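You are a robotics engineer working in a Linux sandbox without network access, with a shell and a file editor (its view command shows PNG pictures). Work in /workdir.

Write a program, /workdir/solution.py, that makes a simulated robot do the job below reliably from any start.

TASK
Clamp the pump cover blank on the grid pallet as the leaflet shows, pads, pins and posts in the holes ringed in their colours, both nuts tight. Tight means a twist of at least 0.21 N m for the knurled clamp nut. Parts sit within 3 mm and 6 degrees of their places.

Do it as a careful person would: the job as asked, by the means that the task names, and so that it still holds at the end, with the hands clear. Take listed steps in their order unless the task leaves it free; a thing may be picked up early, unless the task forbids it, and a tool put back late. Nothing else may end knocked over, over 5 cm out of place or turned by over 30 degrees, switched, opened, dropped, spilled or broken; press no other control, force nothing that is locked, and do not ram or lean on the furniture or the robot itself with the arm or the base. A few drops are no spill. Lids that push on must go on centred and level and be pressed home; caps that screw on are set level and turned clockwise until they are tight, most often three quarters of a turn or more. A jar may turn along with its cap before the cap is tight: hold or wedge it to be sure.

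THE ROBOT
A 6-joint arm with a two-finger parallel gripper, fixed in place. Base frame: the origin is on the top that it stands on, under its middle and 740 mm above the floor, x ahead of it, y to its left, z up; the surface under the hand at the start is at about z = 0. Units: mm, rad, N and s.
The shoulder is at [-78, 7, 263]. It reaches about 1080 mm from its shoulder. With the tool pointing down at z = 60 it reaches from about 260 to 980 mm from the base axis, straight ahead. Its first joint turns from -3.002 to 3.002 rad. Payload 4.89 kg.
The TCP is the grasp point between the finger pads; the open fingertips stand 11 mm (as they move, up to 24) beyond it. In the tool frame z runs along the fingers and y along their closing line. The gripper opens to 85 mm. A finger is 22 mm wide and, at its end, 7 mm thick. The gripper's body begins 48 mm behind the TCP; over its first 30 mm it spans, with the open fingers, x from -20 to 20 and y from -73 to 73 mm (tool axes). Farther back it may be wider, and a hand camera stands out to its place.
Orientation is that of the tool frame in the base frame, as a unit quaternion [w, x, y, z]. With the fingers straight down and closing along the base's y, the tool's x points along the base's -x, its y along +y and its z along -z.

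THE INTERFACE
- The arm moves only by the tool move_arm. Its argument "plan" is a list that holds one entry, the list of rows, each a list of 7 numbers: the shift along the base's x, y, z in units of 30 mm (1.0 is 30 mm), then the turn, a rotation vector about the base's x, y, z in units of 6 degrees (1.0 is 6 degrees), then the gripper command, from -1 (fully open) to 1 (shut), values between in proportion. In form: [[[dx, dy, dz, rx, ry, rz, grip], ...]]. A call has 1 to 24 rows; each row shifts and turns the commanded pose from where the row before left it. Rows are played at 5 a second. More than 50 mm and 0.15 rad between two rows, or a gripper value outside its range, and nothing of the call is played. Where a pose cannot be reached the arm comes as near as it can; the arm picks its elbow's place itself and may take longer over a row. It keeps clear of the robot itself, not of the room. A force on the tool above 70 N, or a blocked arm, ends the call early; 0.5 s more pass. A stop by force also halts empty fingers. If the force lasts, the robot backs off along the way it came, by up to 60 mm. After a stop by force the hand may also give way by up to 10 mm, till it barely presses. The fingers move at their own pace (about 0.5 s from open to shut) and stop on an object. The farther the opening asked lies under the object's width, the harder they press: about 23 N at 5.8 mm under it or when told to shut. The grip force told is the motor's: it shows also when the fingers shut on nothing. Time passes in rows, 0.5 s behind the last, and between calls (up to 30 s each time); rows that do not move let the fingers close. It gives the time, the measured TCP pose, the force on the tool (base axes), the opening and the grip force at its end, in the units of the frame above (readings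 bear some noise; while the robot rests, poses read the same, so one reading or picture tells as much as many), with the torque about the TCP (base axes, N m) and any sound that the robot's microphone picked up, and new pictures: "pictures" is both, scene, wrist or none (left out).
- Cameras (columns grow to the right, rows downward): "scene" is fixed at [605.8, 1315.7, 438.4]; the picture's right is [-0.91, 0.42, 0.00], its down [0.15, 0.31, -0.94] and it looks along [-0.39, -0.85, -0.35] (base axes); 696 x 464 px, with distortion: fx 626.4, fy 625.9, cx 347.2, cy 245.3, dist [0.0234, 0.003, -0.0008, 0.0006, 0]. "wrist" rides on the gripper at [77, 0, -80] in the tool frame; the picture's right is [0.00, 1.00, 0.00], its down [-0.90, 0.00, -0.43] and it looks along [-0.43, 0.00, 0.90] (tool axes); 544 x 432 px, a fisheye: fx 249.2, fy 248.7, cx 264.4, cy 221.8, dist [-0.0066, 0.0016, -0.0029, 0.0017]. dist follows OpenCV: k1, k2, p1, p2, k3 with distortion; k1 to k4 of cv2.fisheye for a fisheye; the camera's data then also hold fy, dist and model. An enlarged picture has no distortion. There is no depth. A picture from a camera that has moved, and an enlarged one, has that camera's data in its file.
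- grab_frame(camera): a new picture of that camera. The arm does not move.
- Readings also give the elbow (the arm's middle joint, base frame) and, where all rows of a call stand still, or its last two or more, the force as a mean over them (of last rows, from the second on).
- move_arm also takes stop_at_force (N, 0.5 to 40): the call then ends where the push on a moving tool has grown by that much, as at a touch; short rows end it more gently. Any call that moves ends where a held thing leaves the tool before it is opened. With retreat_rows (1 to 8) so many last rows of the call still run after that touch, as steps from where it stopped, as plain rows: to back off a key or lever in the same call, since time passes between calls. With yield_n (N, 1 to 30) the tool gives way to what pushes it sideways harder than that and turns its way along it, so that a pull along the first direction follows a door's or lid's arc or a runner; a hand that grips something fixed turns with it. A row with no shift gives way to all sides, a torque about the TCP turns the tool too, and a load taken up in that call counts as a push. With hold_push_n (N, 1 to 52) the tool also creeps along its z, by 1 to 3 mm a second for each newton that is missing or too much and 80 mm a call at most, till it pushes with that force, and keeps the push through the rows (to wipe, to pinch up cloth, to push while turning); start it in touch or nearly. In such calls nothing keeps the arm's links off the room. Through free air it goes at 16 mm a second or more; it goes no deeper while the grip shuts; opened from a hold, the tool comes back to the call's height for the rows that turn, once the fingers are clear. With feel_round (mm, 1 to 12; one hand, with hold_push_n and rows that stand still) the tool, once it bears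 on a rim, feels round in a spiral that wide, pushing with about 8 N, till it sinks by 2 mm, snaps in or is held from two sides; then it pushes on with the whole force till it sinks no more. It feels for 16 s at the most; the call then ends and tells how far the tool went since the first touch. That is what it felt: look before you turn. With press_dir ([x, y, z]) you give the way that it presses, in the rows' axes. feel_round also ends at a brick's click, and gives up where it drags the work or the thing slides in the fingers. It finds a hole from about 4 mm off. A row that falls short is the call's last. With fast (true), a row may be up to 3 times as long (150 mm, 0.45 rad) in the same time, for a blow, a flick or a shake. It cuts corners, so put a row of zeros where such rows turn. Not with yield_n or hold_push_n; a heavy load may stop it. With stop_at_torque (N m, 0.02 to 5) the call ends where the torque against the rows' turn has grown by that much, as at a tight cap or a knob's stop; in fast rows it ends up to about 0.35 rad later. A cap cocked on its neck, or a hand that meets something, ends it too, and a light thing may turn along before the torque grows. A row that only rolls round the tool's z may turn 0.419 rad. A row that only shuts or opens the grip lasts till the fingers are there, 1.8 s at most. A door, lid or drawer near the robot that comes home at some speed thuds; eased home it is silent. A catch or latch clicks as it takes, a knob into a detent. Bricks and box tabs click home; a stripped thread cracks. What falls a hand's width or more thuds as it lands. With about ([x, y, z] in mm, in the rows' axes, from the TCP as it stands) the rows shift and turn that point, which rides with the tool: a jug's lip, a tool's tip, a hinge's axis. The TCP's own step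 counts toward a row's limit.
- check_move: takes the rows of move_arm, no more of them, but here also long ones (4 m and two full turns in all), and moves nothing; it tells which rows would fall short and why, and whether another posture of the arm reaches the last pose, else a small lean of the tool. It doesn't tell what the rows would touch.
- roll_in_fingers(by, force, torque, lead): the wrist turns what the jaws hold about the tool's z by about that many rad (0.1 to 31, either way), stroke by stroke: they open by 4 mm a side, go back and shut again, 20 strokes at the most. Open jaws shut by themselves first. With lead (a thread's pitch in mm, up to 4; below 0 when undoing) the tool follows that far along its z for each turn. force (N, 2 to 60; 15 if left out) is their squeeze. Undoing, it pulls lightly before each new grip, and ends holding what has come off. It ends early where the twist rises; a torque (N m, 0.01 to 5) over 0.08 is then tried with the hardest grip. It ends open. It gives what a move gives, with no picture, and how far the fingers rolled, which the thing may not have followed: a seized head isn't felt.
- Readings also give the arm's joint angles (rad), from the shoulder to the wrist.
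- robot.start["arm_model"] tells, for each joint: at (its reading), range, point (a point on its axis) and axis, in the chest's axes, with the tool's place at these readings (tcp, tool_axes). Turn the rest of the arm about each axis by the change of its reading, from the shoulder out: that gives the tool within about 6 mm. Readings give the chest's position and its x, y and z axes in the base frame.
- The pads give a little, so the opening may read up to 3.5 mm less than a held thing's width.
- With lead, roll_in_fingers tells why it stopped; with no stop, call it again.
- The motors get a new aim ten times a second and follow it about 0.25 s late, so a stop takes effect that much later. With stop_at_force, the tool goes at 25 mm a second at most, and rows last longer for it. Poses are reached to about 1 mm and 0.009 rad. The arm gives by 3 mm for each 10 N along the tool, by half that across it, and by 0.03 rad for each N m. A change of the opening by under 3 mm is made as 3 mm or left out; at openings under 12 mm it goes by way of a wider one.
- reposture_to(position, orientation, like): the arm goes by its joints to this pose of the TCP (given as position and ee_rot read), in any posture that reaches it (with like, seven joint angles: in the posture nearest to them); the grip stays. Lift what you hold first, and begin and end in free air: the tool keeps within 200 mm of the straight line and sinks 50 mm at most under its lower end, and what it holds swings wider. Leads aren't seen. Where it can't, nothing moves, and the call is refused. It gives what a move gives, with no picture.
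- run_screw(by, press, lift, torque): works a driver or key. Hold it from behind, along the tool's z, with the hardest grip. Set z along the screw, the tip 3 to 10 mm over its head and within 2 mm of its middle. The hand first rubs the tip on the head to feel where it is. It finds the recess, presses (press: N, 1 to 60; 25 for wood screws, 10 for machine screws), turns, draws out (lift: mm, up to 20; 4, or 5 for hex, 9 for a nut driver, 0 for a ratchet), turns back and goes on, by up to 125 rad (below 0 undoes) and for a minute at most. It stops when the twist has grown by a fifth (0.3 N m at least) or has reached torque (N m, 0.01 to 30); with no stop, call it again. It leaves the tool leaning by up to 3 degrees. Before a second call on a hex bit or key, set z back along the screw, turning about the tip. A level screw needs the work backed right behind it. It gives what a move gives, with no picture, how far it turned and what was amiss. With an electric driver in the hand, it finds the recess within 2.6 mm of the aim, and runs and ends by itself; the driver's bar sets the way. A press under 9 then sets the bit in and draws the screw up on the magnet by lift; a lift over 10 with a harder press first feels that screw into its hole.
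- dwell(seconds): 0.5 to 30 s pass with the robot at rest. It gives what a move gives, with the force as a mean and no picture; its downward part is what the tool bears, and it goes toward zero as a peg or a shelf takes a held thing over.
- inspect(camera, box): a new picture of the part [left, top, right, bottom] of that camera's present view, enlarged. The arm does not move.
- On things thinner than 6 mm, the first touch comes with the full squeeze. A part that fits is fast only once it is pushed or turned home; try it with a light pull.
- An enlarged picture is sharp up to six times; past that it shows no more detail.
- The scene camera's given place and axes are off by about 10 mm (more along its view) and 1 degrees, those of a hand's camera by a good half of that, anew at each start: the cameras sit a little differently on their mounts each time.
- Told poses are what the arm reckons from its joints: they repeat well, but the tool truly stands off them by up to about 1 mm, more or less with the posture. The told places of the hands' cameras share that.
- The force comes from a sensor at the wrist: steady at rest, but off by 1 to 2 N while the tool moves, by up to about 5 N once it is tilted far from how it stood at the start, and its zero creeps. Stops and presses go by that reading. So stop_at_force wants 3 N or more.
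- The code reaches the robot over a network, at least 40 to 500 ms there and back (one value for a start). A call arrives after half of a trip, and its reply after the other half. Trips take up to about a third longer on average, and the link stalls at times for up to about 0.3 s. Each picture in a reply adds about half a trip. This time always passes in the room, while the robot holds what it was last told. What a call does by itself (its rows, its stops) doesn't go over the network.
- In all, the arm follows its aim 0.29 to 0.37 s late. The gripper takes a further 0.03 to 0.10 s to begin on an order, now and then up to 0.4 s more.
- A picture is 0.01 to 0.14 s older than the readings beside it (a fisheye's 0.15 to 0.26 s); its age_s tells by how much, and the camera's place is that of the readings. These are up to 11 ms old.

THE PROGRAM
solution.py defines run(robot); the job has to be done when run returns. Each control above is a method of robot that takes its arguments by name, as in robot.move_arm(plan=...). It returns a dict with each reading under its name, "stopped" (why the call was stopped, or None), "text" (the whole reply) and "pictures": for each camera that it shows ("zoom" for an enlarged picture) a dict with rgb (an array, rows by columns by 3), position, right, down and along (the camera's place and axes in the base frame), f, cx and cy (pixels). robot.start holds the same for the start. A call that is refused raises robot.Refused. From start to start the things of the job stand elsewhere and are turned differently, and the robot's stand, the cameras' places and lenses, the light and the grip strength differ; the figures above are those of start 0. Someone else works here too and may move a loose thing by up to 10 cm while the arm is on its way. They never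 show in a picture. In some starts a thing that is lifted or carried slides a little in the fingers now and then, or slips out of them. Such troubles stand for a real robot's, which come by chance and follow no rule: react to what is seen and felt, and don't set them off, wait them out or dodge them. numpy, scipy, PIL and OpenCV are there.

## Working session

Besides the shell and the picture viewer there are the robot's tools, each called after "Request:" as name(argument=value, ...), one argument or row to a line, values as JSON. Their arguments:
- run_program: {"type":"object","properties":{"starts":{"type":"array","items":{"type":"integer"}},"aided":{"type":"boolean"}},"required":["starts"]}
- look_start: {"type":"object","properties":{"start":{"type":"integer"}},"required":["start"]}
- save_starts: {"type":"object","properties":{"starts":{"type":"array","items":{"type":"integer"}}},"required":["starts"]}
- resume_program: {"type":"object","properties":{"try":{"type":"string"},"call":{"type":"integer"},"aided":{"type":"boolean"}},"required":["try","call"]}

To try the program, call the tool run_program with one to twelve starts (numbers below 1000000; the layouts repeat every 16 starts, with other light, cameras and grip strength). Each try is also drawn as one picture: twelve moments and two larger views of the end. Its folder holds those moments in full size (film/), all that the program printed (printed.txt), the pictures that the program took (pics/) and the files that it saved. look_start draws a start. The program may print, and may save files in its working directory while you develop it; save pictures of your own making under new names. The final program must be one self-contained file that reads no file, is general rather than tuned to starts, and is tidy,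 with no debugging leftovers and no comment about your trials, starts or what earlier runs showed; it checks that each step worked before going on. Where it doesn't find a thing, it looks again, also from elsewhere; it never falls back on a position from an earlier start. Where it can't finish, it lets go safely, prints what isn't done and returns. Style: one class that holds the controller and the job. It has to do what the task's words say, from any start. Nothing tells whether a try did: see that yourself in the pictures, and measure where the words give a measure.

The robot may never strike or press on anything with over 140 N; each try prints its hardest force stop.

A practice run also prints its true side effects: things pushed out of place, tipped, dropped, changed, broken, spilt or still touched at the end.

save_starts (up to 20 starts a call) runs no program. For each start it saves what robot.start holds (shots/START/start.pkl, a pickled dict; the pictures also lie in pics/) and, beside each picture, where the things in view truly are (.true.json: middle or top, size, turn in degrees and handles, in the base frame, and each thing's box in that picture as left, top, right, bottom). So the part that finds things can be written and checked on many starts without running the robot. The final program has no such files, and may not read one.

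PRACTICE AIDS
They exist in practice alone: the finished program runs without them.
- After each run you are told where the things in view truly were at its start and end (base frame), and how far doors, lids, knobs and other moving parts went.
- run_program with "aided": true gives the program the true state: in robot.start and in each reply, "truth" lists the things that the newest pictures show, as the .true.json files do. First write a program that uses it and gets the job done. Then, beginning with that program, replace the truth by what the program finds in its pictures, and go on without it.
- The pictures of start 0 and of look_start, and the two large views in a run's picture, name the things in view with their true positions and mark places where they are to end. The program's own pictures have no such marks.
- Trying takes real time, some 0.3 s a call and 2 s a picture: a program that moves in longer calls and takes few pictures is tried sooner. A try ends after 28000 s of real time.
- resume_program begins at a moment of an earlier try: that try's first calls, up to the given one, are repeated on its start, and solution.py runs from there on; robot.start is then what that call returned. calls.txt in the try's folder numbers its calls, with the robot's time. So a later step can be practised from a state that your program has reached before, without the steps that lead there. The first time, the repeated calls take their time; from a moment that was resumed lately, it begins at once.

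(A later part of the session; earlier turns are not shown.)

View /workdir/m_scene0.png

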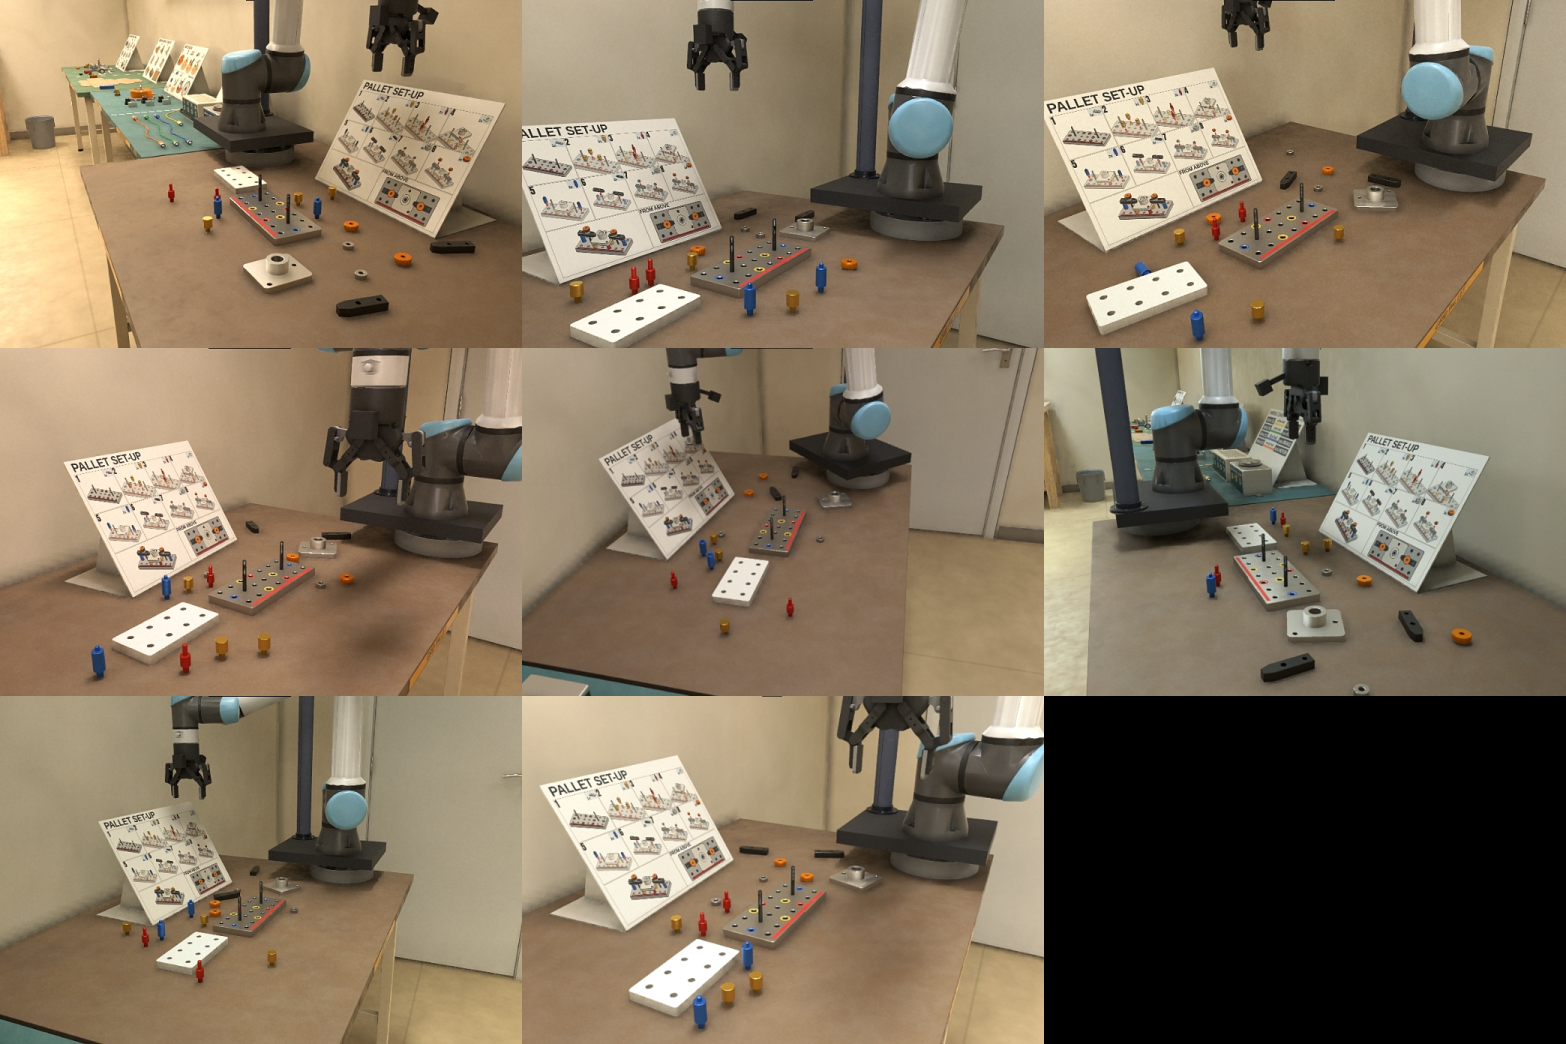

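View /workdir/m_scene1.png

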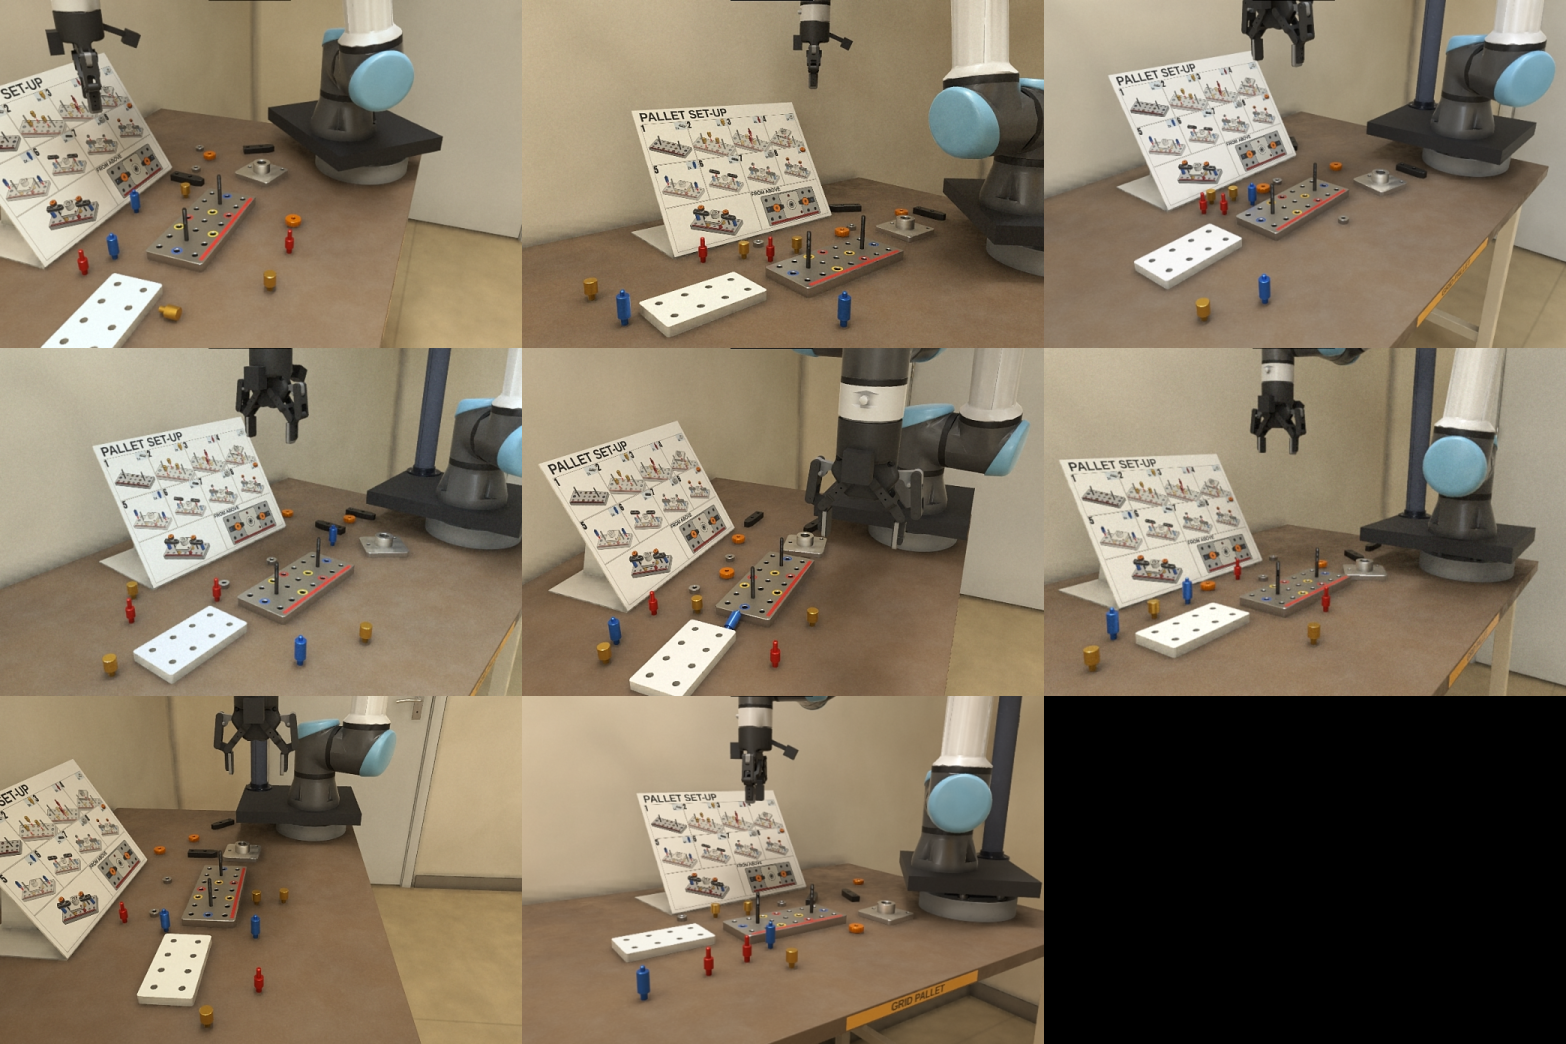

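```bash
cd /workdir; python3 -c "
import json
for i in range(16):
    d={}
    for c in ('scene','wrist'):
        for x in json.load(open(f'shots/{i}/pics/000_{c}.true.json'))['things']:
            d.setdefault((x['name'],tuple(x['size'])),set()).add((tuple(x['centre']),x['yaw']))
    print(i)
    for k,v in d.items():
        if i==0 or any(w in k[0] for w in ('holder','leaflet','pallet','blank')): print('    ',k,v)
    print('   ',sorted((k[0].split()[-1],k[1]) for k in d if not any(w in k[0] for w in ('holder','leaflet','pallet','blank'))))
"
```

```text
0
     ('rest pad', (20.0, 20.0, 32.0)) {((331.0, 452.0, 16.0), 111.0), ((87.0, 407.0, 16.0), 93.0), ((-9.0, 408.0, 16.0), -173.0)}
     ('locating pin', (16.0, 16.0, 48.0)) {((265.0, 330.0, 24.0), 139.0), ((356.0, 253.0, 24.0), -84.0)}
     ('heel post', (18.0, 18.0, 52.0)) {((287.0, 395.0, 26.0), 129.0), ((85.0, 491.0, 26.0), 0.0)}
     ('pump cover blank', (90.0, 96.0, 34.0)) {((278.0, 673.0, 17.0), 93.0)}
     ('clamp arm', (80.0, 22.0, 16.0)) {((206.0, 821.0, 8.0), 170.0), ((-69.0, 734.0, 8.0), 157.0)}
     ('thick washer', (21.0, 21.0, 10.0)) {((105.0, 641.0, 5.0), 89.0), ((148.0, 741.0, 5.0), 32.0)}
     ('knurled clamp nut', (29.0, 29.0, 14.0)) {((48.0, 732.0, 7.0), -123.0), ((50.0, 572.0, 7.0), 159.0)}
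     ('pallet leaflet', (420.0, 193.0, 265.0)) {((-155.0, 469.0, 133.0), 94.0)}
     ('grid pallet', (250.0, 110.0, 84.0)) {((178.0, 450.0, 42.0), 90.0)}
    [('arm', (80.0, 22.0, 16.0)), ('nut', (29.0, 29.0, 14.0)), ('pad', (20.0, 20.0, 32.0)), ('pin', (16.0, 16.0, 48.0)), ('post', (18.0, 18.0, 52.0)), ('washer', (21.0, 21.0, 10.0))]
1
     ('pump cover blank', (90.0, 96.0, 34.0)) {((197.0, -204.0, 17.0), -177.0)}
     ('pallet leaflet', (420.0, 193.0, 265.0)) {((481.0, -496.0, 133.0), 177.0)}
     ('grid pallet', (250.0, 110.0, 84.0)) {((450.0, -172.0, 42.0), 180.0)}
    [('arm', (80.0, 22.0, 16.0)), ('nut', (29.0, 29.0, 14.0)), ('pad', (20.0, 20.0, 32.0)), ('pin', (16.0, 16.0, 48.0)), ('post', (18.0, 18.0, 52.0)), ('washer', (21.0, 21.0, 10.0))]
2
     ('pump cover blank', (90.0, 96.0, 34.0)) {((270.0, -90.0, 17.0), -145.0)}
     ('pallet leaflet', (420.0, 193.0, 265.0)) {((543.0, -476.0, 133.0), 178.0)}
    [('arm', (80.0, 22.0, 16.0)), ('nut', (29.0, 29.0, 14.0)), ('pad', (20.0, 20.0, 32.0)), ('pin', (16.0, 16.0, 48.0)), ('post', (18.0, 18.0, 52.0)), ('washer', (21.0, 21.0, 10.0))]
3
     ('pump cover blank', (90.0, 96.0, 34.0)) {((235.0, -236.0, 17.0), -155.0)}
     ('grid pallet', (250.0, 110.0, 84.0)) {((500.0, -222.0, 42.0), 180.0)}
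     ('pin holder', (170.0, 90.0, 17.0)) {((760.0, -250.0, 9.0), 180.0)}
    [('arm', (80.0, 22.0, 16.0)), ('nut', (29.0, 29.0, 14.0)), ('pad', (20.0, 20.0, 32.0)), ('pin', (16.0, 16.0, 48.0)), ('post', (18.0, 18.0, 52.0)), ('washer', (21.0, 21.0, 10.0))]
4
     ('pump cover blank', (90.0, 96.0, 34.0)) {((197.0, 128.0, 17.0), -115.0)}
     ('pallet leaflet', (420.0, 193.0, 265.0)) {((661.0, -41.0, 133.0), -141.0)}
     ('grid pallet', (250.0, 110.0, 84.0)) {((440.0, 196.0, 42.0), -135.0)}
    [('arm', (80.0, 22.0, 16.0)), ('nut', (29.0, 29.0, 14.0)), ('pad', (20.0, 20.0, 32.0)), ('pin', (16.0, 16.0, 48.0)), ('post', (18.0, 18.0, 52.0)), ('washer', (21.0, 21.0, 10.0))]
5
     ('pump cover blank', (90.0, 96.0, 34.0)) {((176.0, -710.0, 17.0), -111.0)}
     ('grid pallet', (250.0, 110.0, 84.0)) {((172.0, -500.0, 42.0), -90.0)}
     ('pallet leaflet', (420.0, 193.0, 265.0)) {((500.0, -456.0, 133.0), -87.0)}
    [('arm', (80.0, 22.0, 16.0)), ('nut', (29.0, 29.0, 14.0)), ('pad', (20.0, 20.0, 32.0)), ('pin', (16.0, 16.0, 48.0)), ('post', (18.0, 18.0, 52.0)), ('washer', (21.0, 21.0, 10.0))]
6
     ('pump cover blank', (90.0, 96.0, 34.0)) {((234.0, -136.0, 17.0), 153.0)}
     ('pallet leaflet', (420.0, 193.0, 265.0)) {((443.0, -418.0, 133.0), 177.0)}
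     ('grid pallet', (250.0, 110.0, 84.0)) {((500.0, -122.0, 42.0), 180.0)}
    [('arm', (80.0, 22.0, 16.0)), ('nut', (29.0, 29.0, 14.0)), ('pad', (20.0, 20.0, 32.0)), ('pin', (16.0, 16.0, 48.0)), ('post', (18.0, 18.0, 52.0)), ('washer', (21.0, 21.0, 10.0))]
7
     ('pump cover blank', (90.0, 96.0, 34.0)) {((210.0, -141.0, 17.0), 164.0)}
     ('grid pallet', (250.0, 110.0, 84.0)) {((450.0, -222.0, 42.0), 180.0)}
     ('pin holder', (170.0, 90.0, 17.0)) {((710.0, -250.0, 9.0), 180.0)}
    [('arm', (80.0, 22.0, 16.0)), ('nut', (29.0, 29.0, 14.0)), ('pad', (20.0, 20.0, 32.0)), ('pin', (16.0, 16.0, 48.0)), ('post', (18.0, 18.0, 52.0)), ('washer', (21.0, 21.0, 10.0))]
8
     ('pump cover blank', (90.0, 96.0, 34.0)) {((247.0, -44.0, 17.0), -150.0)}
     ('pallet leaflet', (420.0, 193.0, 265.0)) {((646.0, -80.0, 133.0), -135.0)}
     ('grid pallet', (250.0, 110.0, 84.0)) {((440.0, 126.0, 42.0), -135.0)}
    [('arm', (80.0, 22.0, 16.0)), ('nut', (29.0, 29.0, 14.0)), ('pad', (20.0, 20.0, 32.0)), ('pin', (16.0, 16.0, 48.0)), ('post', (18.0, 18.0, 52.0)), ('washer', (21.0, 21.0, 10.0))]
9
     ('pump cover blank', (90.0, 96.0, 34.0)) {((251.0, -115.0, 17.0), -136.0)}
     ('pallet leaflet', (420.0, 193.0, 265.0)) {((624.0, -133.0, 133.0), -135.0)}
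    [('arm', (80.0, 22.0, 16.0)), ('nut', (29.0, 29.0, 14.0)), ('pad', (20.0, 20.0, 32.0)), ('pin', (16.0, 16.0, 48.0)), ('post', (18.0, 18.0, 52.0)), ('washer', (21.0, 21.0, 10.0))]
10
     ('pump cover blank', (90.0, 96.0, 34.0)) {((279.0, -96.0, 17.0), 167.0)}
     ('grid pallet', (250.0, 110.0, 84.0)) {((500.0, -172.0, 42.0), 180.0)}
     ('pin holder', (170.0, 90.0, 17.0)) {((760.0, -200.0, 9.0), 180.0)}
    [('arm', (80.0, 22.0, 16.0)), ('nut', (29.0, 29.0, 14.0)), ('pad', (20.0, 20.0, 32.0)), ('pin', (16.0, 16.0, 48.0)), ('post', (18.0, 18.0, 52.0)), ('washer', (21.0, 21.0, 10.0))]
11
     ('pump cover blank', (90.0, 96.0, 34.0)) {((232.0, -124.0, 17.0), -139.0)}
     ('grid pallet', (250.0, 110.0, 84.0)) {((500.0, -172.0, 42.0), 180.0)}
     ('pallet leaflet', (420.0, 193.0, 265.0)) {((473.0, -479.0, 133.0), 178.0)}
    [('arm', (80.0, 22.0, 16.0)), ('nut', (29.0, 29.0, 14.0)), ('pad', (20.0, 20.0, 32.0)), ('pin', (16.0, 16.0, 48.0)), ('post', (18.0, 18.0, 52.0)), ('washer', (21.0, 21.0, 10.0))]
12
     ('pump cover blank', (90.0, 96.0, 34.0)) {((195.0, -220.0, 17.0), -169.0)}
     ('pin holder', (170.0, 90.0, 17.0)) {((660.0, -250.0, 9.0), 180.0)}
     ('grid pallet', (250.0, 110.0, 84.0)) {((400.0, -222.0, 42.0), 180.0)}
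    [('arm', (80.0, 22.0, 16.0)), ('nut', (29.0, 29.0, 14.0)), ('pad', (20.0, 20.0, 32.0)), ('pin', (16.0, 16.0, 48.0)), ('post', (18.0, 18.0, 52.0)), ('washer', (21.0, 21.0, 10.0))]
13
     ('pump cover blank', (90.0, 96.0, 34.0)) {((196.0, -178.0, 17.0), -147.0)}
     ('pallet leaflet', (420.0, 193.0, 265.0)) {((467.0, -528.0, 133.0), -179.0)}
     ('grid pallet', (250.0, 110.0, 84.0)) {((400.0, -222.0, 42.0), 180.0)}
    [('arm', (80.0, 22.0, 16.0)), ('nut', (29.0, 29.0, 14.0)), ('pad', (20.0, 20.0, 32.0)), ('pin', (16.0, 16.0, 48.0)), ('post', (18.0, 18.0, 52.0)), ('washer', (21.0, 21.0, 10.0))]
14
     ('pump cover blank', (90.0, 96.0, 34.0)) {((219.0, -192.0, 17.0), 178.0)}
     ('grid pallet', (250.0, 110.0, 84.0)) {((450.0, -222.0, 42.0), 180.0)}
     ('pin holder', (170.0, 90.0, 17.0)) {((710.0, -250.0, 9.0), 180.0)}
    [('arm', (80.0, 22.0, 16.0)), ('nut', (29.0, 29.0, 14.0)), ('pad', (20.0, 20.0, 32.0)), ('pin', (16.0, 16.0, 48.0)), ('post', (18.0, 18.0, 52.0)), ('washer', (21.0, 21.0, 10.0))]
15
     ('pump cover blank', (90.0, 96.0, 34.0)) {((194.0, 115.0, 17.0), -129.0)}
     ('pallet leaflet', (420.0, 193.0, 265.0)) {((612.0, -7.0, 133.0), -128.0)}
     ('grid pallet', (250.0, 110.0, 84.0)) {((404.0, 232.0, 42.0), -135.0)}
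    [('arm', (80.0, 22.0, 16.0)), ('nut', (29.0, 29.0, 14.0)), ('pad', (20.0, 20.0, 32.0)), ('pin', (16.0, 16.0, 48.0)), ('post', (18.0, 18.0, 52.0)), ('washer', (21.0, 21.0, 10.0))]
```

```bash
cd /workdir; python3 -c "
import json
for i in range(16):
    d={}
    for c in ('scene','wrist'):
        for x in json.load(open(f'shots/{i}/pics/000_{c}.true.json'))['things']:
            if x['tilt'] or x['foot_top_z'][0]!=0: print(i,c,x)
import pickle
for i in range(16):
    s=pickle.load(open(f'shots/{i}/start.pkl','rb'))
    w=s['pictures']['wrist']
    import numpy as np
    from scipy.spatial.transform import Rotation as R
    q=s['ee_rot']; M=R.from_quat([q[1],q[2],q[3],q[0]]).as_matrix()
    print(i,np.round(M.T@(w['position']-s['position']),1),np.round(M.T@w['along'],3),w['f'],w['fy'],w['cx'],w['cy'],w['dist'],w['rgb'].shape, s['pictures']['scene']['rgb'].shape, s['pictures']['scene']['model'], np.round(s['arm_model']['point'][1],1), np.round(s['arm_model']['range'][6],2), s['width'])
"
```

```text
2 scene {'name': 'heel post', 'centre': [757.0, -273.0, 9.0], 'size': [18.0, 18.0, 52.0], 'yaw': -13.0, 'tilt': 90, 'foot_top_z': [-2.0, 19.0], 'box': [121, 349, 143, 369]}
2 wrist {'name': 'heel post', 'centre': [757.0, -273.0, 9.0], 'size': [18.0, 18.0, 52.0], 'yaw': -13.0, 'tilt': 90, 'foot_top_z': [-2.0, 19.0]}
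8 scene {'name': 'rest pad', 'centre': [565.0, 332.0, 10.0], 'size': [20.0, 20.0, 32.0], 'yaw': 45.0, 'tilt': 90, 'foot_top_z': [-4.0, 24.0], 'box': [211, 405, 243, 428]}
8 wrist {'name': 'rest pad', 'centre': [565.0, 332.0, 10.0], 'size': [20.0, 20.0, 32.0], 'yaw': 45.0, 'tilt': 90, 'foot_top_z': [-4.0, 24.0], 'box': [461, 149, 482, 173]}
12 scene {'name': 'heel post', 'centre': [549.0, -228.0, 13.0], 'size': [18.0, 18.0, 52.0], 'yaw': -42.0, 'tilt': 71, 'foot_top_z': [-6.0, 32.0], 'box': [269, 350, 292, 376]}
12 wrist {'name': 'heel post', 'centre': [549.0, -228.0, 13.0], 'size': [18.0, 18.0, 52.0], 'yaw': -42.0, 'tilt': 71, 'foot_top_z': [-6.0, 32.0], 'box': [99, 122, 123, 160]}
0 [ 77.3  -0.6 -80.5] [-0.43   0.001  0.903] 249.2 248.7 264.4 221.8 [-0.0066  0.0016 -0.0029  0.0017] (432, 544, 3) (464, 696, 3) radial [-77.8   6.7   0. ] [-3.05  3.05] 85.2
1 [ 76.6  -0.1 -80.1] [-0.429 -0.001  0.903] 249.2 248.7 264.4 221.8 [-0.0066  0.0016 -0.0029  0.0017] (432, 544, 3) (464, 696, 3) radial [189.5  47.6   0. ] [-3.05  3.05] 85.1
2 [ 76.6  -0.3 -80.2] [-0.429 -0.001  0.903] 249.2 248.7 264.4 221.8 [-0.0066  0.0016 -0.0029  0.0017] (432, 544, 3) (464, 696, 3) radial [197.9   4.1   0. ] [-3.05  3.05] 85.3
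3 [ 77.6  -0.  -80.5] [-0.43   0.001  0.903] 249.2 248.7 264.4 221.8 [-0.0066  0.0016 -0.0029  0.0017] (432, 544, 3) (464, 696, 3) radial [ 82.9 136.1   0. ] [-3.05  3.05] 85.3
4 [ 77.1  -0.8 -80.6] [-0.43   0.     0.903] 249.2 248.7 264.4 221.8 [-0.0066  0.0016 -0.0029  0.0017] (432, 544, 3) (464, 696, 3) radial [ 96.8 133.    0. ] [-3.05  3.05] 85.1
5 [ 76.9  -0.5 -80.6] [-0.43   0.     0.903] 249.2 248.7 264.4 221.8 [-0.0066  0.0016 -0.0029  0.0017] (432, 544, 3) (464, 696, 3) radial [196.3  21.5   0. ] [-3.05  3.05] 85.1
6 [ 77.3  -0.3 -80.1] [-0.43   0.001  0.903] 249.2 248.7 264.4 221.8 [-0.0066  0.0016 -0.0029  0.0017] (432, 544, 3) (464, 696, 3) radial [189.9  46.4   0. ] [-3.05  3.05] 85.3
7 [ 76.3  -0.3 -80.7] [-0.431  0.001  0.902] 249.2 248.7 264.4 221.8 [-0.0066  0.0016 -0.0029  0.0017] (432, 544, 3) (464, 696, 3) radial [ 95.8 133.3   0. ] [-3.05  3.05] 85.1
8 [ 77.5   0.4 -80.3] [-0.429  0.002  0.903] 249.2 248.7 264.4 221.8 [-0.0066  0.0016 -0.0029  0.0017] (432, 544, 3) (464, 696, 3) radial [ 94.2 133.7   0. ] [-3.05  3.05] 85.1
9 [ 77.    0.6 -80.4] [-0.429  0.001  0.903] 249.2 248.7 264.4 221.8 [-0.0066  0.0016 -0.0029  0.0017] (432, 544, 3) (464, 696, 3) radial [175.8  75.1   0. ] [-3.05  3.05] 85.1
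10 [ 76.4  -0.4 -80.3] [-0.43   0.     0.903] 249.2 248.7 264.4 221.8 [-0.0066  0.0016 -0.0029  0.0017] (432, 544, 3) (464, 696, 3) radial [137.5 114.2   0. ] [-3.05  3.05] 85.3
11 [ 77.   -0.8 -80.3] [-0.429  0.002  0.903] 249.2 248.7 264.4 221.8 [-0.0066  0.0016 -0.0029  0.0017] (432, 544, 3) (464, 696, 3) radial [157.7  97.5   0. ] [-3.05  3.05] 85.2
12 [ 77.5   0.4 -80.4] [-0.43   0.     0.903] 249.2 248.7 264.4 221.8 [-0.0066  0.0016 -0.0029  0.0017] (432, 544, 3) (464, 696, 3) radial [ 94.9 133.5   0. ] [-3.05  3.05] 85.2
13 [ 76.4   0.1 -80.5] [-0.431  0.001  0.902] 249.2 248.7 264.4 221.8 [-0.0066  0.0016 -0.0029  0.0017] (432, 544, 3) (464, 696, 3) radial [196.8  18.4   0. ] [-3.05  3.05] 85.2
14 [ 77.5  -0.2 -80.4] [-0.43  -0.     0.903] 249.2 248.7 264.4 221.8 [-0.0066  0.0016 -0.0029  0.0017] (432, 544, 3) (464, 696, 3) radial [133.2 117.    0. ] [-3.05  3.05] 85.3
15 [ 76.3   0.3 -80.4] [-0.431 -0.001  0.902] 249.2 248.7 264.4 221.8 [-0.0066  0.0016 -0.0029  0.0017] (432, 544, 3) (464, 696, 3) radial [ 66.5 137.8   0. ] [-3.05  3.05] 85.1
```

View /workdir/m_wrist0.png

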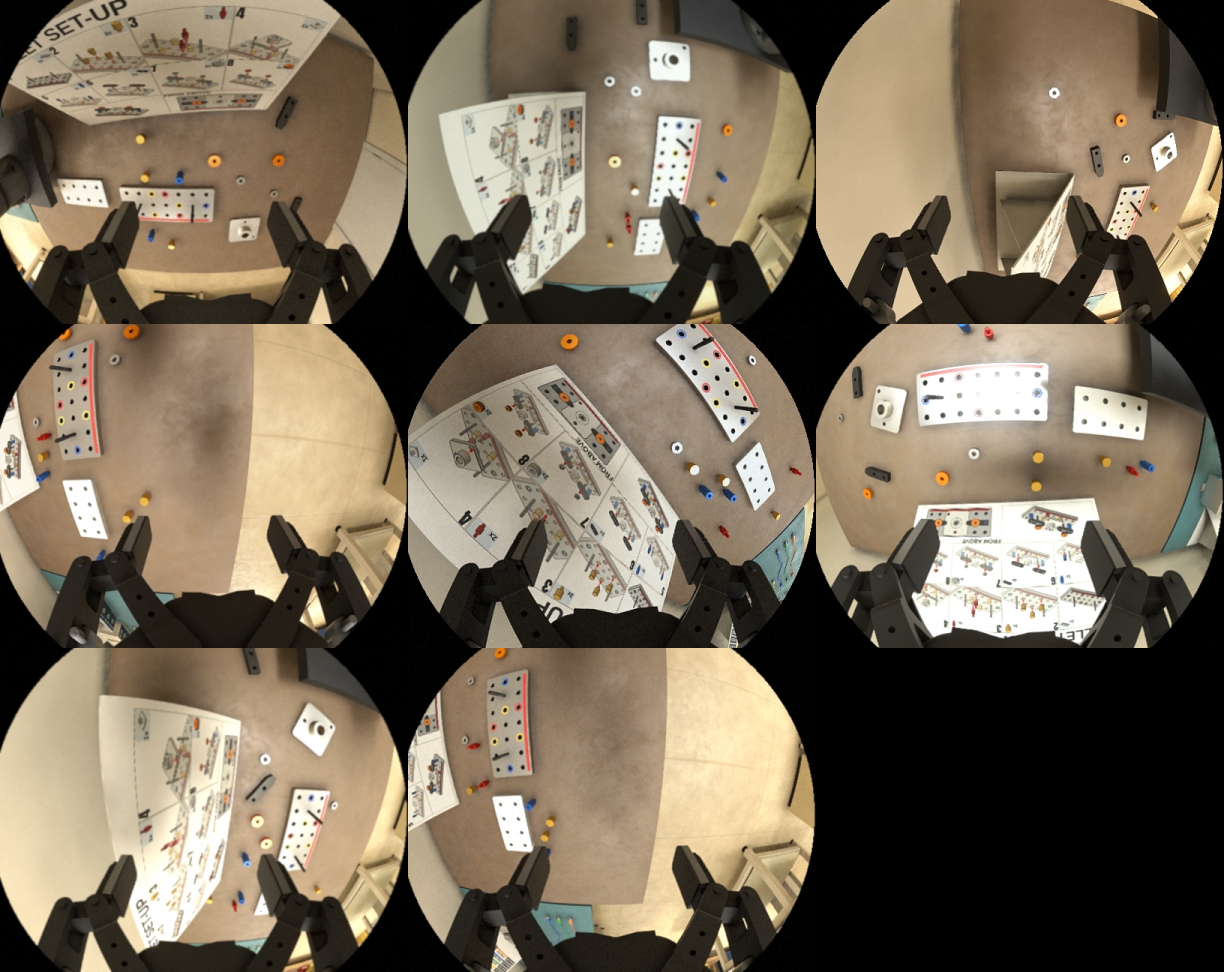

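Request:
look_start(
  start=12,
)

```text
time: 0.0
position: [602.0, -3.8, 247.5]
ee_rot: [-0.001, -0.001, 1.0, -0.001]
contact_force: [0.0, 0.0, 0.0]
moment: [0.0, 0.0, 0.0]
width: 85.2
grasp_force: 0.1
joint angles: [-0.257, 0.195, 0.0, 1.881, 2.075, 1.573, -0.257]
elbow: [142.0, -13.9, 680.0]
chest position: [-0.0, -0.2, 263.0]
chest axes: [[1.0, 0.0, 0.0], [0.0, 1.0, 0.0], [0.0, 0.0, 1.0]]
pictures: runs/003_start12/pics/000_scene.png, runs/003_start12/pics/000_wrist.png
```

View /workdir/runs/003_start12/pics/000_scene.png

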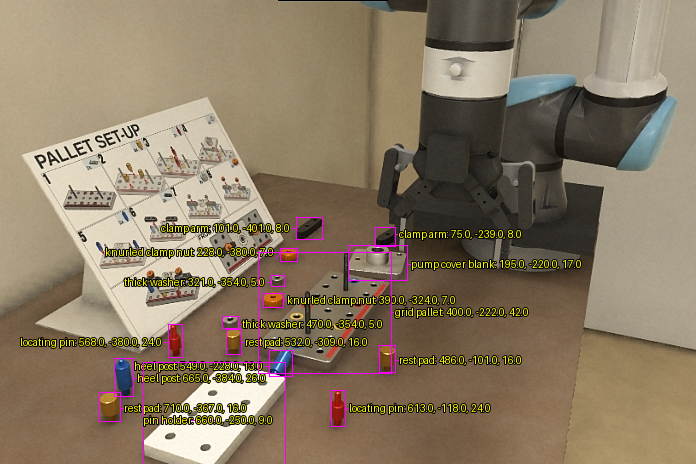

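View /workdir/runs/002_start0/film.png

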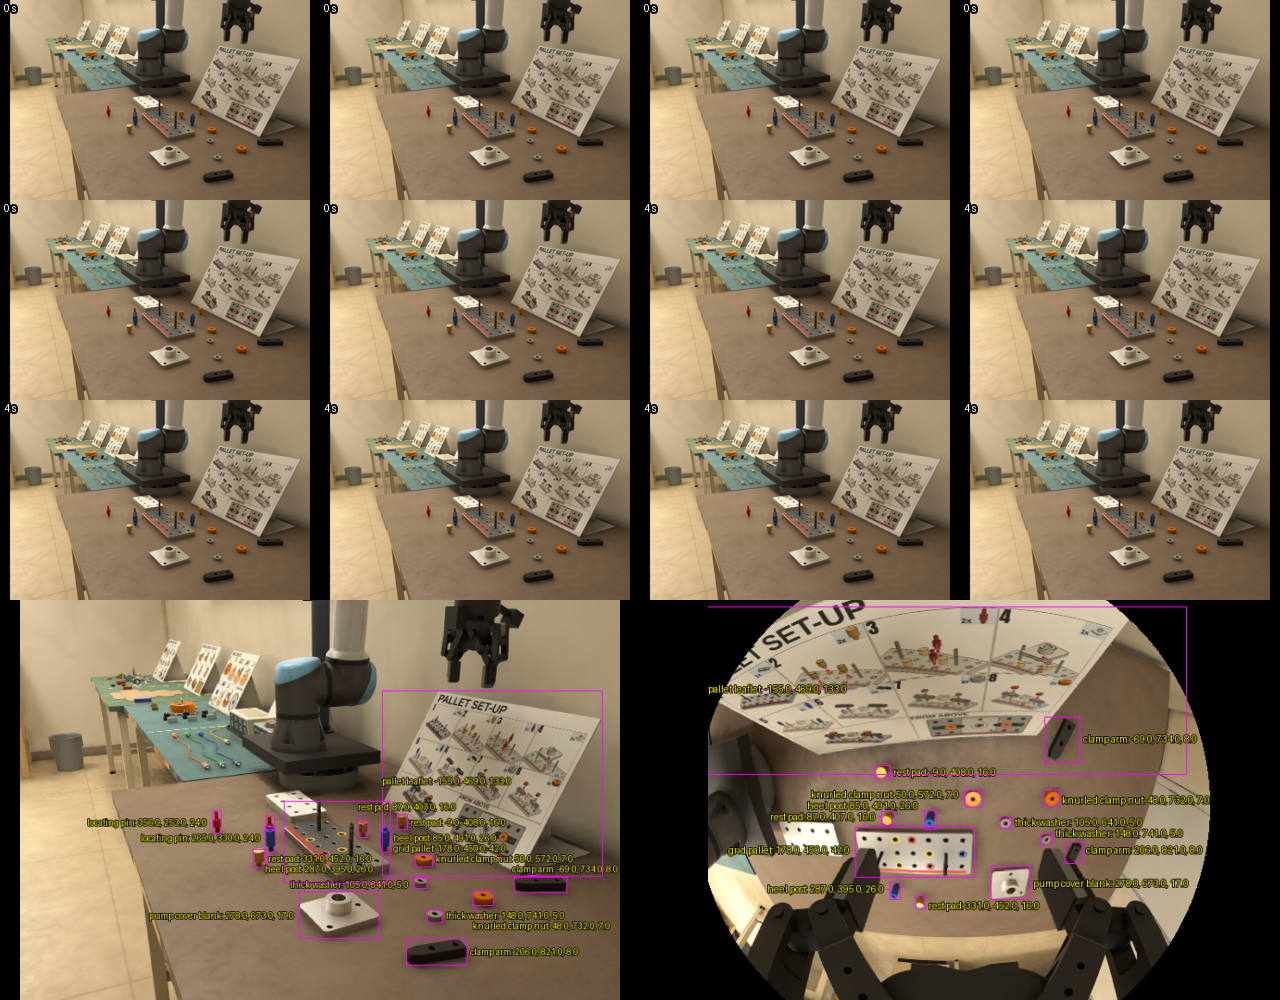

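Request:
save_starts(
  starts=[18,24,28,34,40,44,50,56,60,16,17,19,20,21,22,23,25,26,27,29],
)

```text
shots/18: start.pkl, pics/000_scene.true.json, pics/000_wrist.true.json
shots/24: start.pkl, pics/000_scene.true.json, pics/000_wrist.true.json
shots/28: start.pkl, pics/000_scene.true.json, pics/000_wrist.true.json
shots/34: start.pkl, pics/000_scene.true.json, pics/000_wrist.true.json
shots/40: start.pkl, pics/000_scene.true.json, pics/000_wrist.true.json
shots/44: start.pkl, pics/000_scene.true.json, pics/000_wrist.true.json
shots/50: start.pkl, pics/000_scene.true.json, pics/000_wrist.true.json
shots/56: start.pkl, pics/000_scene.true.json, pics/000_wrist.true.json
shots/60: start.pkl, pics/000_scene.true.json, pics/000_wrist.true.json
shots/16: start.pkl, pics/000_scene.true.json, pics/000_wrist.true.json
shots/17: start.pkl, pics/000_scene.true.json, pics/000_wrist.true.json
shots/19: start.pkl, pics/000_scene.true.json, pics/000_wrist.true.json
shots/20: start.pkl, pics/000_scene.true.json, pics/000_wrist.true.json
shots/21: start.pkl, pics/000_scene.true.json, pics/000_wrist.true.json
shots/22: start.pkl, pics/000_scene.true.json, pics/000_wrist.true.json
shots/23: start.pkl, pics/000_scene.true.json, pics/000_wrist.true.json
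shots/25: start.pkl, pics/000_scene.true.json, pics/000_wrist.true.json
shots/26: start.pkl, pics/000_scene.true.json, pics/000_wrist.true.json
shots/27: start.pkl, pics/000_scene.true.json, pics/000_wrist.true.json
shots/29: start.pkl, pics/000_scene.true.json, pics/000_wrist.true.json
```

```bash
cd /workdir; python3 -c "
import json,glob,pickle
import numpy as np
ids=sorted(int(p.split('/')[1]) for p in glob.glob('shots/*'))
for i in sorted(ids,key=lambda i:(i%16,i)):
    T={}
    for c in ('scene','wrist'):
        for x in json.load(open(f'shots/{i}/pics/000_{c}.true.json'))['things']:
            T[(x['name'],tuple(x['centre']))]=x
    s=pickle.load(open(f'shots/{i}/start.pkl','rb'))
    print(i,i%16,len(T),[(x['name'],x['centre'],x['yaw'],x['tilt']) for x in T.values() if x['tilt']], [x['centre'][:2] for x in T.values() if 'blank' in x['name'] or 'grid' in x['name']], s['position'], s['pictures']['scene']['position'],s['pictures']['scene']['f'], s['pictures']['wrist']['f'])
"
```

```text
0 0 16 [] [[278.0, 673.0], [178.0, 450.0]] [-47.7, 538.3, 328.6] [ 605.8 1315.7  438.4] 626.4 249.2
16 0 16 [] [[278.0, 673.0], [178.0, 450.0]] [-69.8, 530.9, 319.2] [832.  -93.6 400.5] 645.6 249.2
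1 1 16 [] [[197.0, -204.0], [450.0, -172.0]] [332.4, -352.7, 344.8] [1166.3  322.9  324.7] 645.6 249.2
17 1 16 [] [[197.0, -204.0], [450.0, -172.0]] [576.5, 42.9, 347.9] [1203.7  217.2  379.5] 645.6 249.2
2 2 15 [('heel post', [757.0, -273.0, 9.0], -13.0, 90)] [[270.0, -90.0]] [209.6, -524.4, 305.5] [1150.2  380.4  504.1] 645.6 249.2
18 2 16 [('heel post', [757.0, -273.0, 9.0], -13.0, 90)] [[270.0, -90.0], [500.0, -172.0]] [323.8, -332.9, 318.6] [1275.6  311.2  368.1] 645.6 249.2
34 2 14 [('heel post', [757.0, -273.0, 9.0], -13.0, 90)] [[270.0, -90.0]] [595.1, 182.7, 304.7] [1230.6  326.5  483.9] 645.6 249.2
50 2 16 [('heel post', [757.0, -273.0, 9.0], -13.0, 90)] [[270.0, -90.0], [500.0, -172.0]] [311.8, -322.0, 348.6] [1252.6  365.6  323.3] 645.6 249.2
3 3 16 [] [[235.0, -236.0], [500.0, -222.0]] [615.2, 40.7, 261.0] [1296.   310.7  411.6] 645.6 249.2
19 3 15 [] [[235.0, -236.0]] [272.2, -520.9, 348.5] [1116.9  487.5  503.1] 645.6 249.2
4 4 16 [] [[197.0, 128.0], [440.0, 196.0]] [596.2, -9.4, 256.1] [1040.2 1228.6  680.1] 645.6 249.2
20 4 16 [] [[197.0, 128.0], [440.0, 197.0]] [545.2, 205.9, 304.6] [ 637.3 1087.3  498.9] 633.1 249.2
5 5 16 [] [[176.0, -710.0], [172.0, -500.0]] [264.7, -435.7, 292.6] [ -119.9 -1344.2   408.6] 612.3 249.2
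21 5 16 [] [[176.0, -710.0], [172.0, -500.0]] [470.9, -419.3, 309.6] [ -421.2 -1589.4   474.1] 645.6 249.2
6 6 16 [] [[234.0, -136.0], [500.0, -122.0]] [344.5, -397.8, 301.5] [1614.6  379.3  481.9] 645.6 249.2
22 6 15 [] [[234.0, -136.0]] [438.1, -437.3, 337.5] [1313.2   74.6  483.4] 589.2 249.2
7 7 16 [] [[210.0, -141.0], [450.0, -222.0]] [559.7, 4.5, 330.7] [1195.1  166.3  440.4] 624.0 249.2
23 7 14 [] [[210.0, -141.0]] [584.3, 145.7, 263.5] [1142.   324.2  431.7] 645.6 249.2
8 8 16 [('rest pad', [565.0, 332.0, 10.0], 45.0, 90)] [[247.0, -44.0], [440.0, 126.0]] [599.1, 0.5, 242.6] [668.1 876.6 506. ] 645.6 249.2
24 8 16 [('rest pad', [565.0, 332.0, 10.0], 45.0, 90)] [[247.0, -44.0], [440.0, 126.0]] [567.0, 288.1, 297.2] [449.1 970.1 455.4] 645.6 249.2
40 8 16 [('rest pad', [565.0, 332.0, 10.0], 45.0, 90)] [[247.0, -44.0], [440.0, 126.0]] [583.0, 63.1, 304.6] [483.8 952.9 484. ] 645.6 249.2
56 8 16 [('rest pad', [565.0, 332.0, 10.0], 45.0, 90)] [[247.0, -44.0], [440.0, 126.0]] [545.2, -130.5, 245.3] [671.  902.  309.9] 633.8 249.2
9 9 15 [] [[251.0, -115.0]] [460.2, -371.0, 309.5] [449.9 927.4 354.9] 645.6 249.2
25 9 16 [] [[251.0, -115.0], [404.0, 90.0]] [392.0, 370.2, 245.0] [739.8 851.1 465.8] 645.6 249.2
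10 10 16 [] [[279.0, -96.0], [500.0, -172.0]] [551.5, -172.1, 325.1] [1211.3  411.2  485.7] 645.6 249.2
26 10 15 [] [[279.0, -96.0]] [263.2, -502.8, 346.8] [1220.   396.1  434.2] 638.6 249.2
11 11 16 [] [[232.0, -124.0], [500.0, -172.0]] [495.6, -246.8, 295.0] [1185.6  296.5  472.7] 645.6 249.2
27 11 16 [] [[232.0, -124.0], [500.0, -172.0]] [462.0, -134.6, 282.5] [1252.   226.7  402.3] 645.6 249.2
12 12 16 [('heel post', [549.0, -228.0, 13.0], -42.0, 71)] [[195.0, -220.0], [400.0, -222.0]] [602.0, -3.8, 247.5] [1165.8  121.9  503.9] 645.6 249.2
28 12 16 [('heel post', [549.0, -228.0, 13.0], -42.0, 71)] [[195.0, -220.0], [400.0, -222.0]] [296.7, -449.1, 302.0] [1158.7  210.2  371.4] 645.6 249.2
44 12 16 [('heel post', [549.0, -228.0, 13.0], -42.0, 71)] [[195.0, -220.0], [400.0, -222.0]] [583.5, 41.4, 268.8] [1117.5  219.8  524.8] 645.6 249.2
60 12 16 [('heel post', [549.0, -228.0, 13.0], -42.0, 71)] [[195.0, -220.0], [400.0, -222.0]] [390.2, -294.0, 241.7] [1181.   213.7  336.1] 645.6 249.2
13 13 16 [] [[196.0, -178.0], [400.0, -222.0]] [248.5, -395.3, 284.4] [1207.9  325.7  328.6] 645.6 249.2
29 13 14 [] [[196.0, -178.0]] [501.3, 96.1, 326.1] [1259.9  214.1  327.8] 645.6 249.2
14 14 16 [] [[219.0, -192.0], [450.0, -222.0]] [514.3, -126.0, 309.6] [1288.5  -65.8  494.4] 574.0 249.2
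15 15 16 [] [[194.0, 115.0], [404.0, 232.0]] [501.7, 113.2, 263.3] [ 248.3 1212.3  337.1] 645.6 249.2
```

```bash
cd /workdir
cat > solution.py <<'EOF'
import numpy as np, pickle, os, sys, time
from scipy.spatial.transform import Rotation as Rot
def rot(r):
    q=r['ee_rot']; return Rot.from_quat([q[1],q[2],q[3],q[0]]).as_matrix()
def down(yaw,tilt=0):
    return Rot.from_euler('z',yaw,degrees=True).as_matrix()@np.diag([-1.,1,-1])@Rot.from_euler('y',tilt,degrees=True).as_matrix()
def run(robot):
    print(os.getcwd(), os.listdir('/workdir')[:5] if os.path.exists('/workdir') else None, sys.version)
    S={'r':robot.start}
    def go(p,R,g=-1,**k):
        r=S['r']; d=np.array(p)-r['position']; w=Rot.from_matrix(R@rot(r).T).as_rotvec()
        n=int(max(1,np.ceil(np.linalg.norm(d)/40),np.ceil(np.linalg.norm(w)/0.14)))
        row=list(d/n/30)+list(np.degrees(w)/n/6)+[g]
        while n>0:
            m=min(n,24); n-=m
            t=time.time()
            S['r']=robot.move_arm(plan=[[row]*m],**k)
        r=S['r']
        print('go',np.round(p,1),'err',np.round(np.array(r['position'])-p,2),np.round(Rot.from_matrix(rot(r)@R.T).as_rotvec(),4),r['stopped'],r['time'],r['joint angles'], r['width'])
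    go([178,450,330],down(0))
    print(S['r']['text'])
    go([178,450,330],down(0))
    go([178,450,330],down(0))
    for yaw in (0,90,180):
        R=down(yaw)
        p=np.array([178,450,170])-R@np.array([-30,0,0])
        go(p,R); go(p,R)
        r=robot.dwell(seconds=0.5); S['r']=r; print(r['position'],r['ee_rot'])
        r=robot.grab_frame(camera='wrist'); print(r['text'])
        r=robot.inspect(camera='wrist',box=[130,110,400,325])
        print({k:v for k,v in r['pictures']['zoom'].items() if k!='rgb'})
    go([178,450,200],down(90))
    for g in (-0.5,0,0.3,0.5,0.6,0.8,1,-1):
        r=robot.move_arm(plan=[[[0,0,0,0,0,0,g]]],pictures='wrist' if g in (0.5,1) else 'none'); print(g,r['width'],r['grasp_force'],r['time'],r['position'])
    S['r']=r
    for p in ([197,128,30],[247,-44,30],[75,-239,30],[-52,-277,30],[886,-241,40],[907,-245,40],[383,-839,30],[164,-893,30]):
        d=np.array(p)-S['r']['position']
        rows=[list(np.array([d[0],d[1],0])/30)+[0,0,0,-1],[0,0,d[2]/30,0,0,0,-1]]
        r=robot.check_move(plan=[rows]); print(p,r)
EOF
```

```text
(no output)
```

Request:
run_program(
  starts=[0],
)

```text
start 0: the program ran to its end; ended at 37 s after 35 calls; force stops 0; side effects: none; picture: runs/005_start0/film.png
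truly, at the start (base frame, mm): rest pad middle [331.0, 452.0, 16.0], turned 111.0 degrees; rest pad middle [87.0, 407.0, 16.0], turned 93.0 degrees; rest pad middle [-9.0, 408.0, 16.0], turned -173.0 degrees; locating pin middle [356.0, 253.0, 24.0], turned -84.0 degrees; locating pin middle [265.0, 330.0, 24.0], turned 139.0 degrees; heel post middle [85.0, 491.0, 26.0], turned 0.0 degrees; heel post middle [287.0, 395.0, 26.0], turned 129.0 degrees; pump cover blank middle [278.0, 673.0, 17.0], turned 93.0 degrees; clamp arm middle [206.0, 821.0, 8.0], turned 170.0 degrees; thick washer middle [105.0, 641.0, 5.0], turned 89.0 degrees; clamp arm middle [-69.0, 734.0, 8.0], turned 157.0 degrees; thick washer middle [148.0, 741.0, 5.0], turned 32.0 degrees; knurled clamp nut middle [48.0, 732.0, 7.0], turned -123.0 degrees; knurled clamp nut middle [50.0, 572.0, 7.0], turned 159.0 degrees; pallet leaflet middle [-155.0, 469.0, 133.0], turned 94.0 degrees; grid pallet middle [178.0, 450.0, 42.0], turned 90.0 degrees
truly, at the end (base frame, mm): rest pad middle [331.0, 452.0, 16.0], turned 111.0 degrees; rest pad middle [87.0, 407.0, 16.0], turned 93.0 degrees; rest pad middle [-9.0, 408.0, 16.0], turned -173.0 degrees; locating pin middle [356.0, 253.0, 24.0], turned -84.0 degrees; locating pin middle [265.0, 330.0, 24.0], turned 139.0 degrees; heel post middle [85.0, 491.0, 26.0], turned 0.0 degrees; heel post middle [287.0, 395.0, 26.0], turned 129.0 degrees; pump cover blank middle [278.0, 673.0, 17.0], turned 93.0 degrees; clamp arm middle [206.0, 821.0, 8.0], turned 170.0 degrees; thick washer middle [105.0, 641.0, 5.0], turned 89.0 degrees; clamp arm middle [-69.0, 734.0, 8.0], turned 157.0 degrees; thick washer middle [148.0, 741.0, 5.0], turned 32.0 degrees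; knurled clamp nut middle [48.0, 732.0, 7.0], turned -123.0 degrees; knurled clamp nut middle [50.0, 572.0, 7.0], turned 159.0 degrees; grid pallet middle [178.0, 450.0, 42.0], turned 90.0 degrees; pin holder middle [150.0, 190.0, 9.0], turned 90.0 degrees
d fall short: row 1, 2 (row 1: the arm would meet the robot's body; short by 316.0 mm and 0.0 rad; another posture of the arm reaches the last pose)", 'would fall short': "row 1, 2 (row 1: the arm would meet the robot's body; short by 316.0 mm and 0.0 rad; another posture of the arm reaches the last pose)", 'pictures': {}}
[75, -239, 30] {'stopped': None, 'text': "would fall short: row 1, 2 (row 1: the arm would meet the robot's body; short by 555.0 mm and 0.0 rad; no clear posture reaches the last pose from here; it does with the tool turned by [0.0, 0.262, 0.0] rad about the base axes)", 'would fall short': "row 1, 2 (row 1: the arm would meet the robot's body; short by 555.0 mm and 0.0 rad; no clear posture reaches the last pose from here; it does with the tool turned by [0.0, 0.262, 0.0] rad about the base axes)", 'pictures': {}}
[-52, -277, 30] {'stopped': None, 'text': "would fall short: row 1, 2 (row 1: the arm would meet the robot's body; short by 624.0 mm and 0.0 rad; no clear posture reaches the last pose from here; it does with the tool turned by [0.367, 0.367, 0.0] rad about the base axes)", 'would fall short': "row 1, 2 (row 1: the arm would meet the robot's body; short by 624.0 mm and 0.0 rad; no clear posture reaches the last pose from here; it does with the tool turned by [0.367, 0.367, 0.0] rad about the base axes)", 'pictures': {}}
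[886, -241, 40] {'stopped': None, 'text': 'every row is in reach', 'every row is in reach': '', 'pictures': {}}
[907, -245, 40] {'stopped': None, 'text': 'every row is in reach', 'every row is in reach': '', 'pictures': {}}
[383, -839, 30] {'stopped': None, 'text': "would fall short: row 1, 2 (row 1: the arm would meet the robot's body; short by 977.0 mm and 0.0 rad; another posture of the arm reaches the last pose)", 'would fall short': "row 1, 2 (row 1: the arm would meet the robot's body; short by 977.0 mm and 0.0 rad; another posture of the arm reaches the last pose)", 'pictures': {}}
[164, -893, 30] {'stopped': None, 'text': "would fall short: row 1, 2 (row 1: the arm would meet the robot's body; short by 1190.0 mm and 0.0 rad; no clear posture reaches the last pose from here; it does with the tool turned by [-0.192, -0.192, 0.0] rad about the base axes)", 'would fall short': "row 1, 2 (row 1: the arm would meet the robot's body; short by 1190.0 mm and 0.0 rad; no clear posture reaches the last pose from here; it does with the tool turned by [-0.192, -0.192, 0.0] rad about the base axes)", 'pictures': {}}
```

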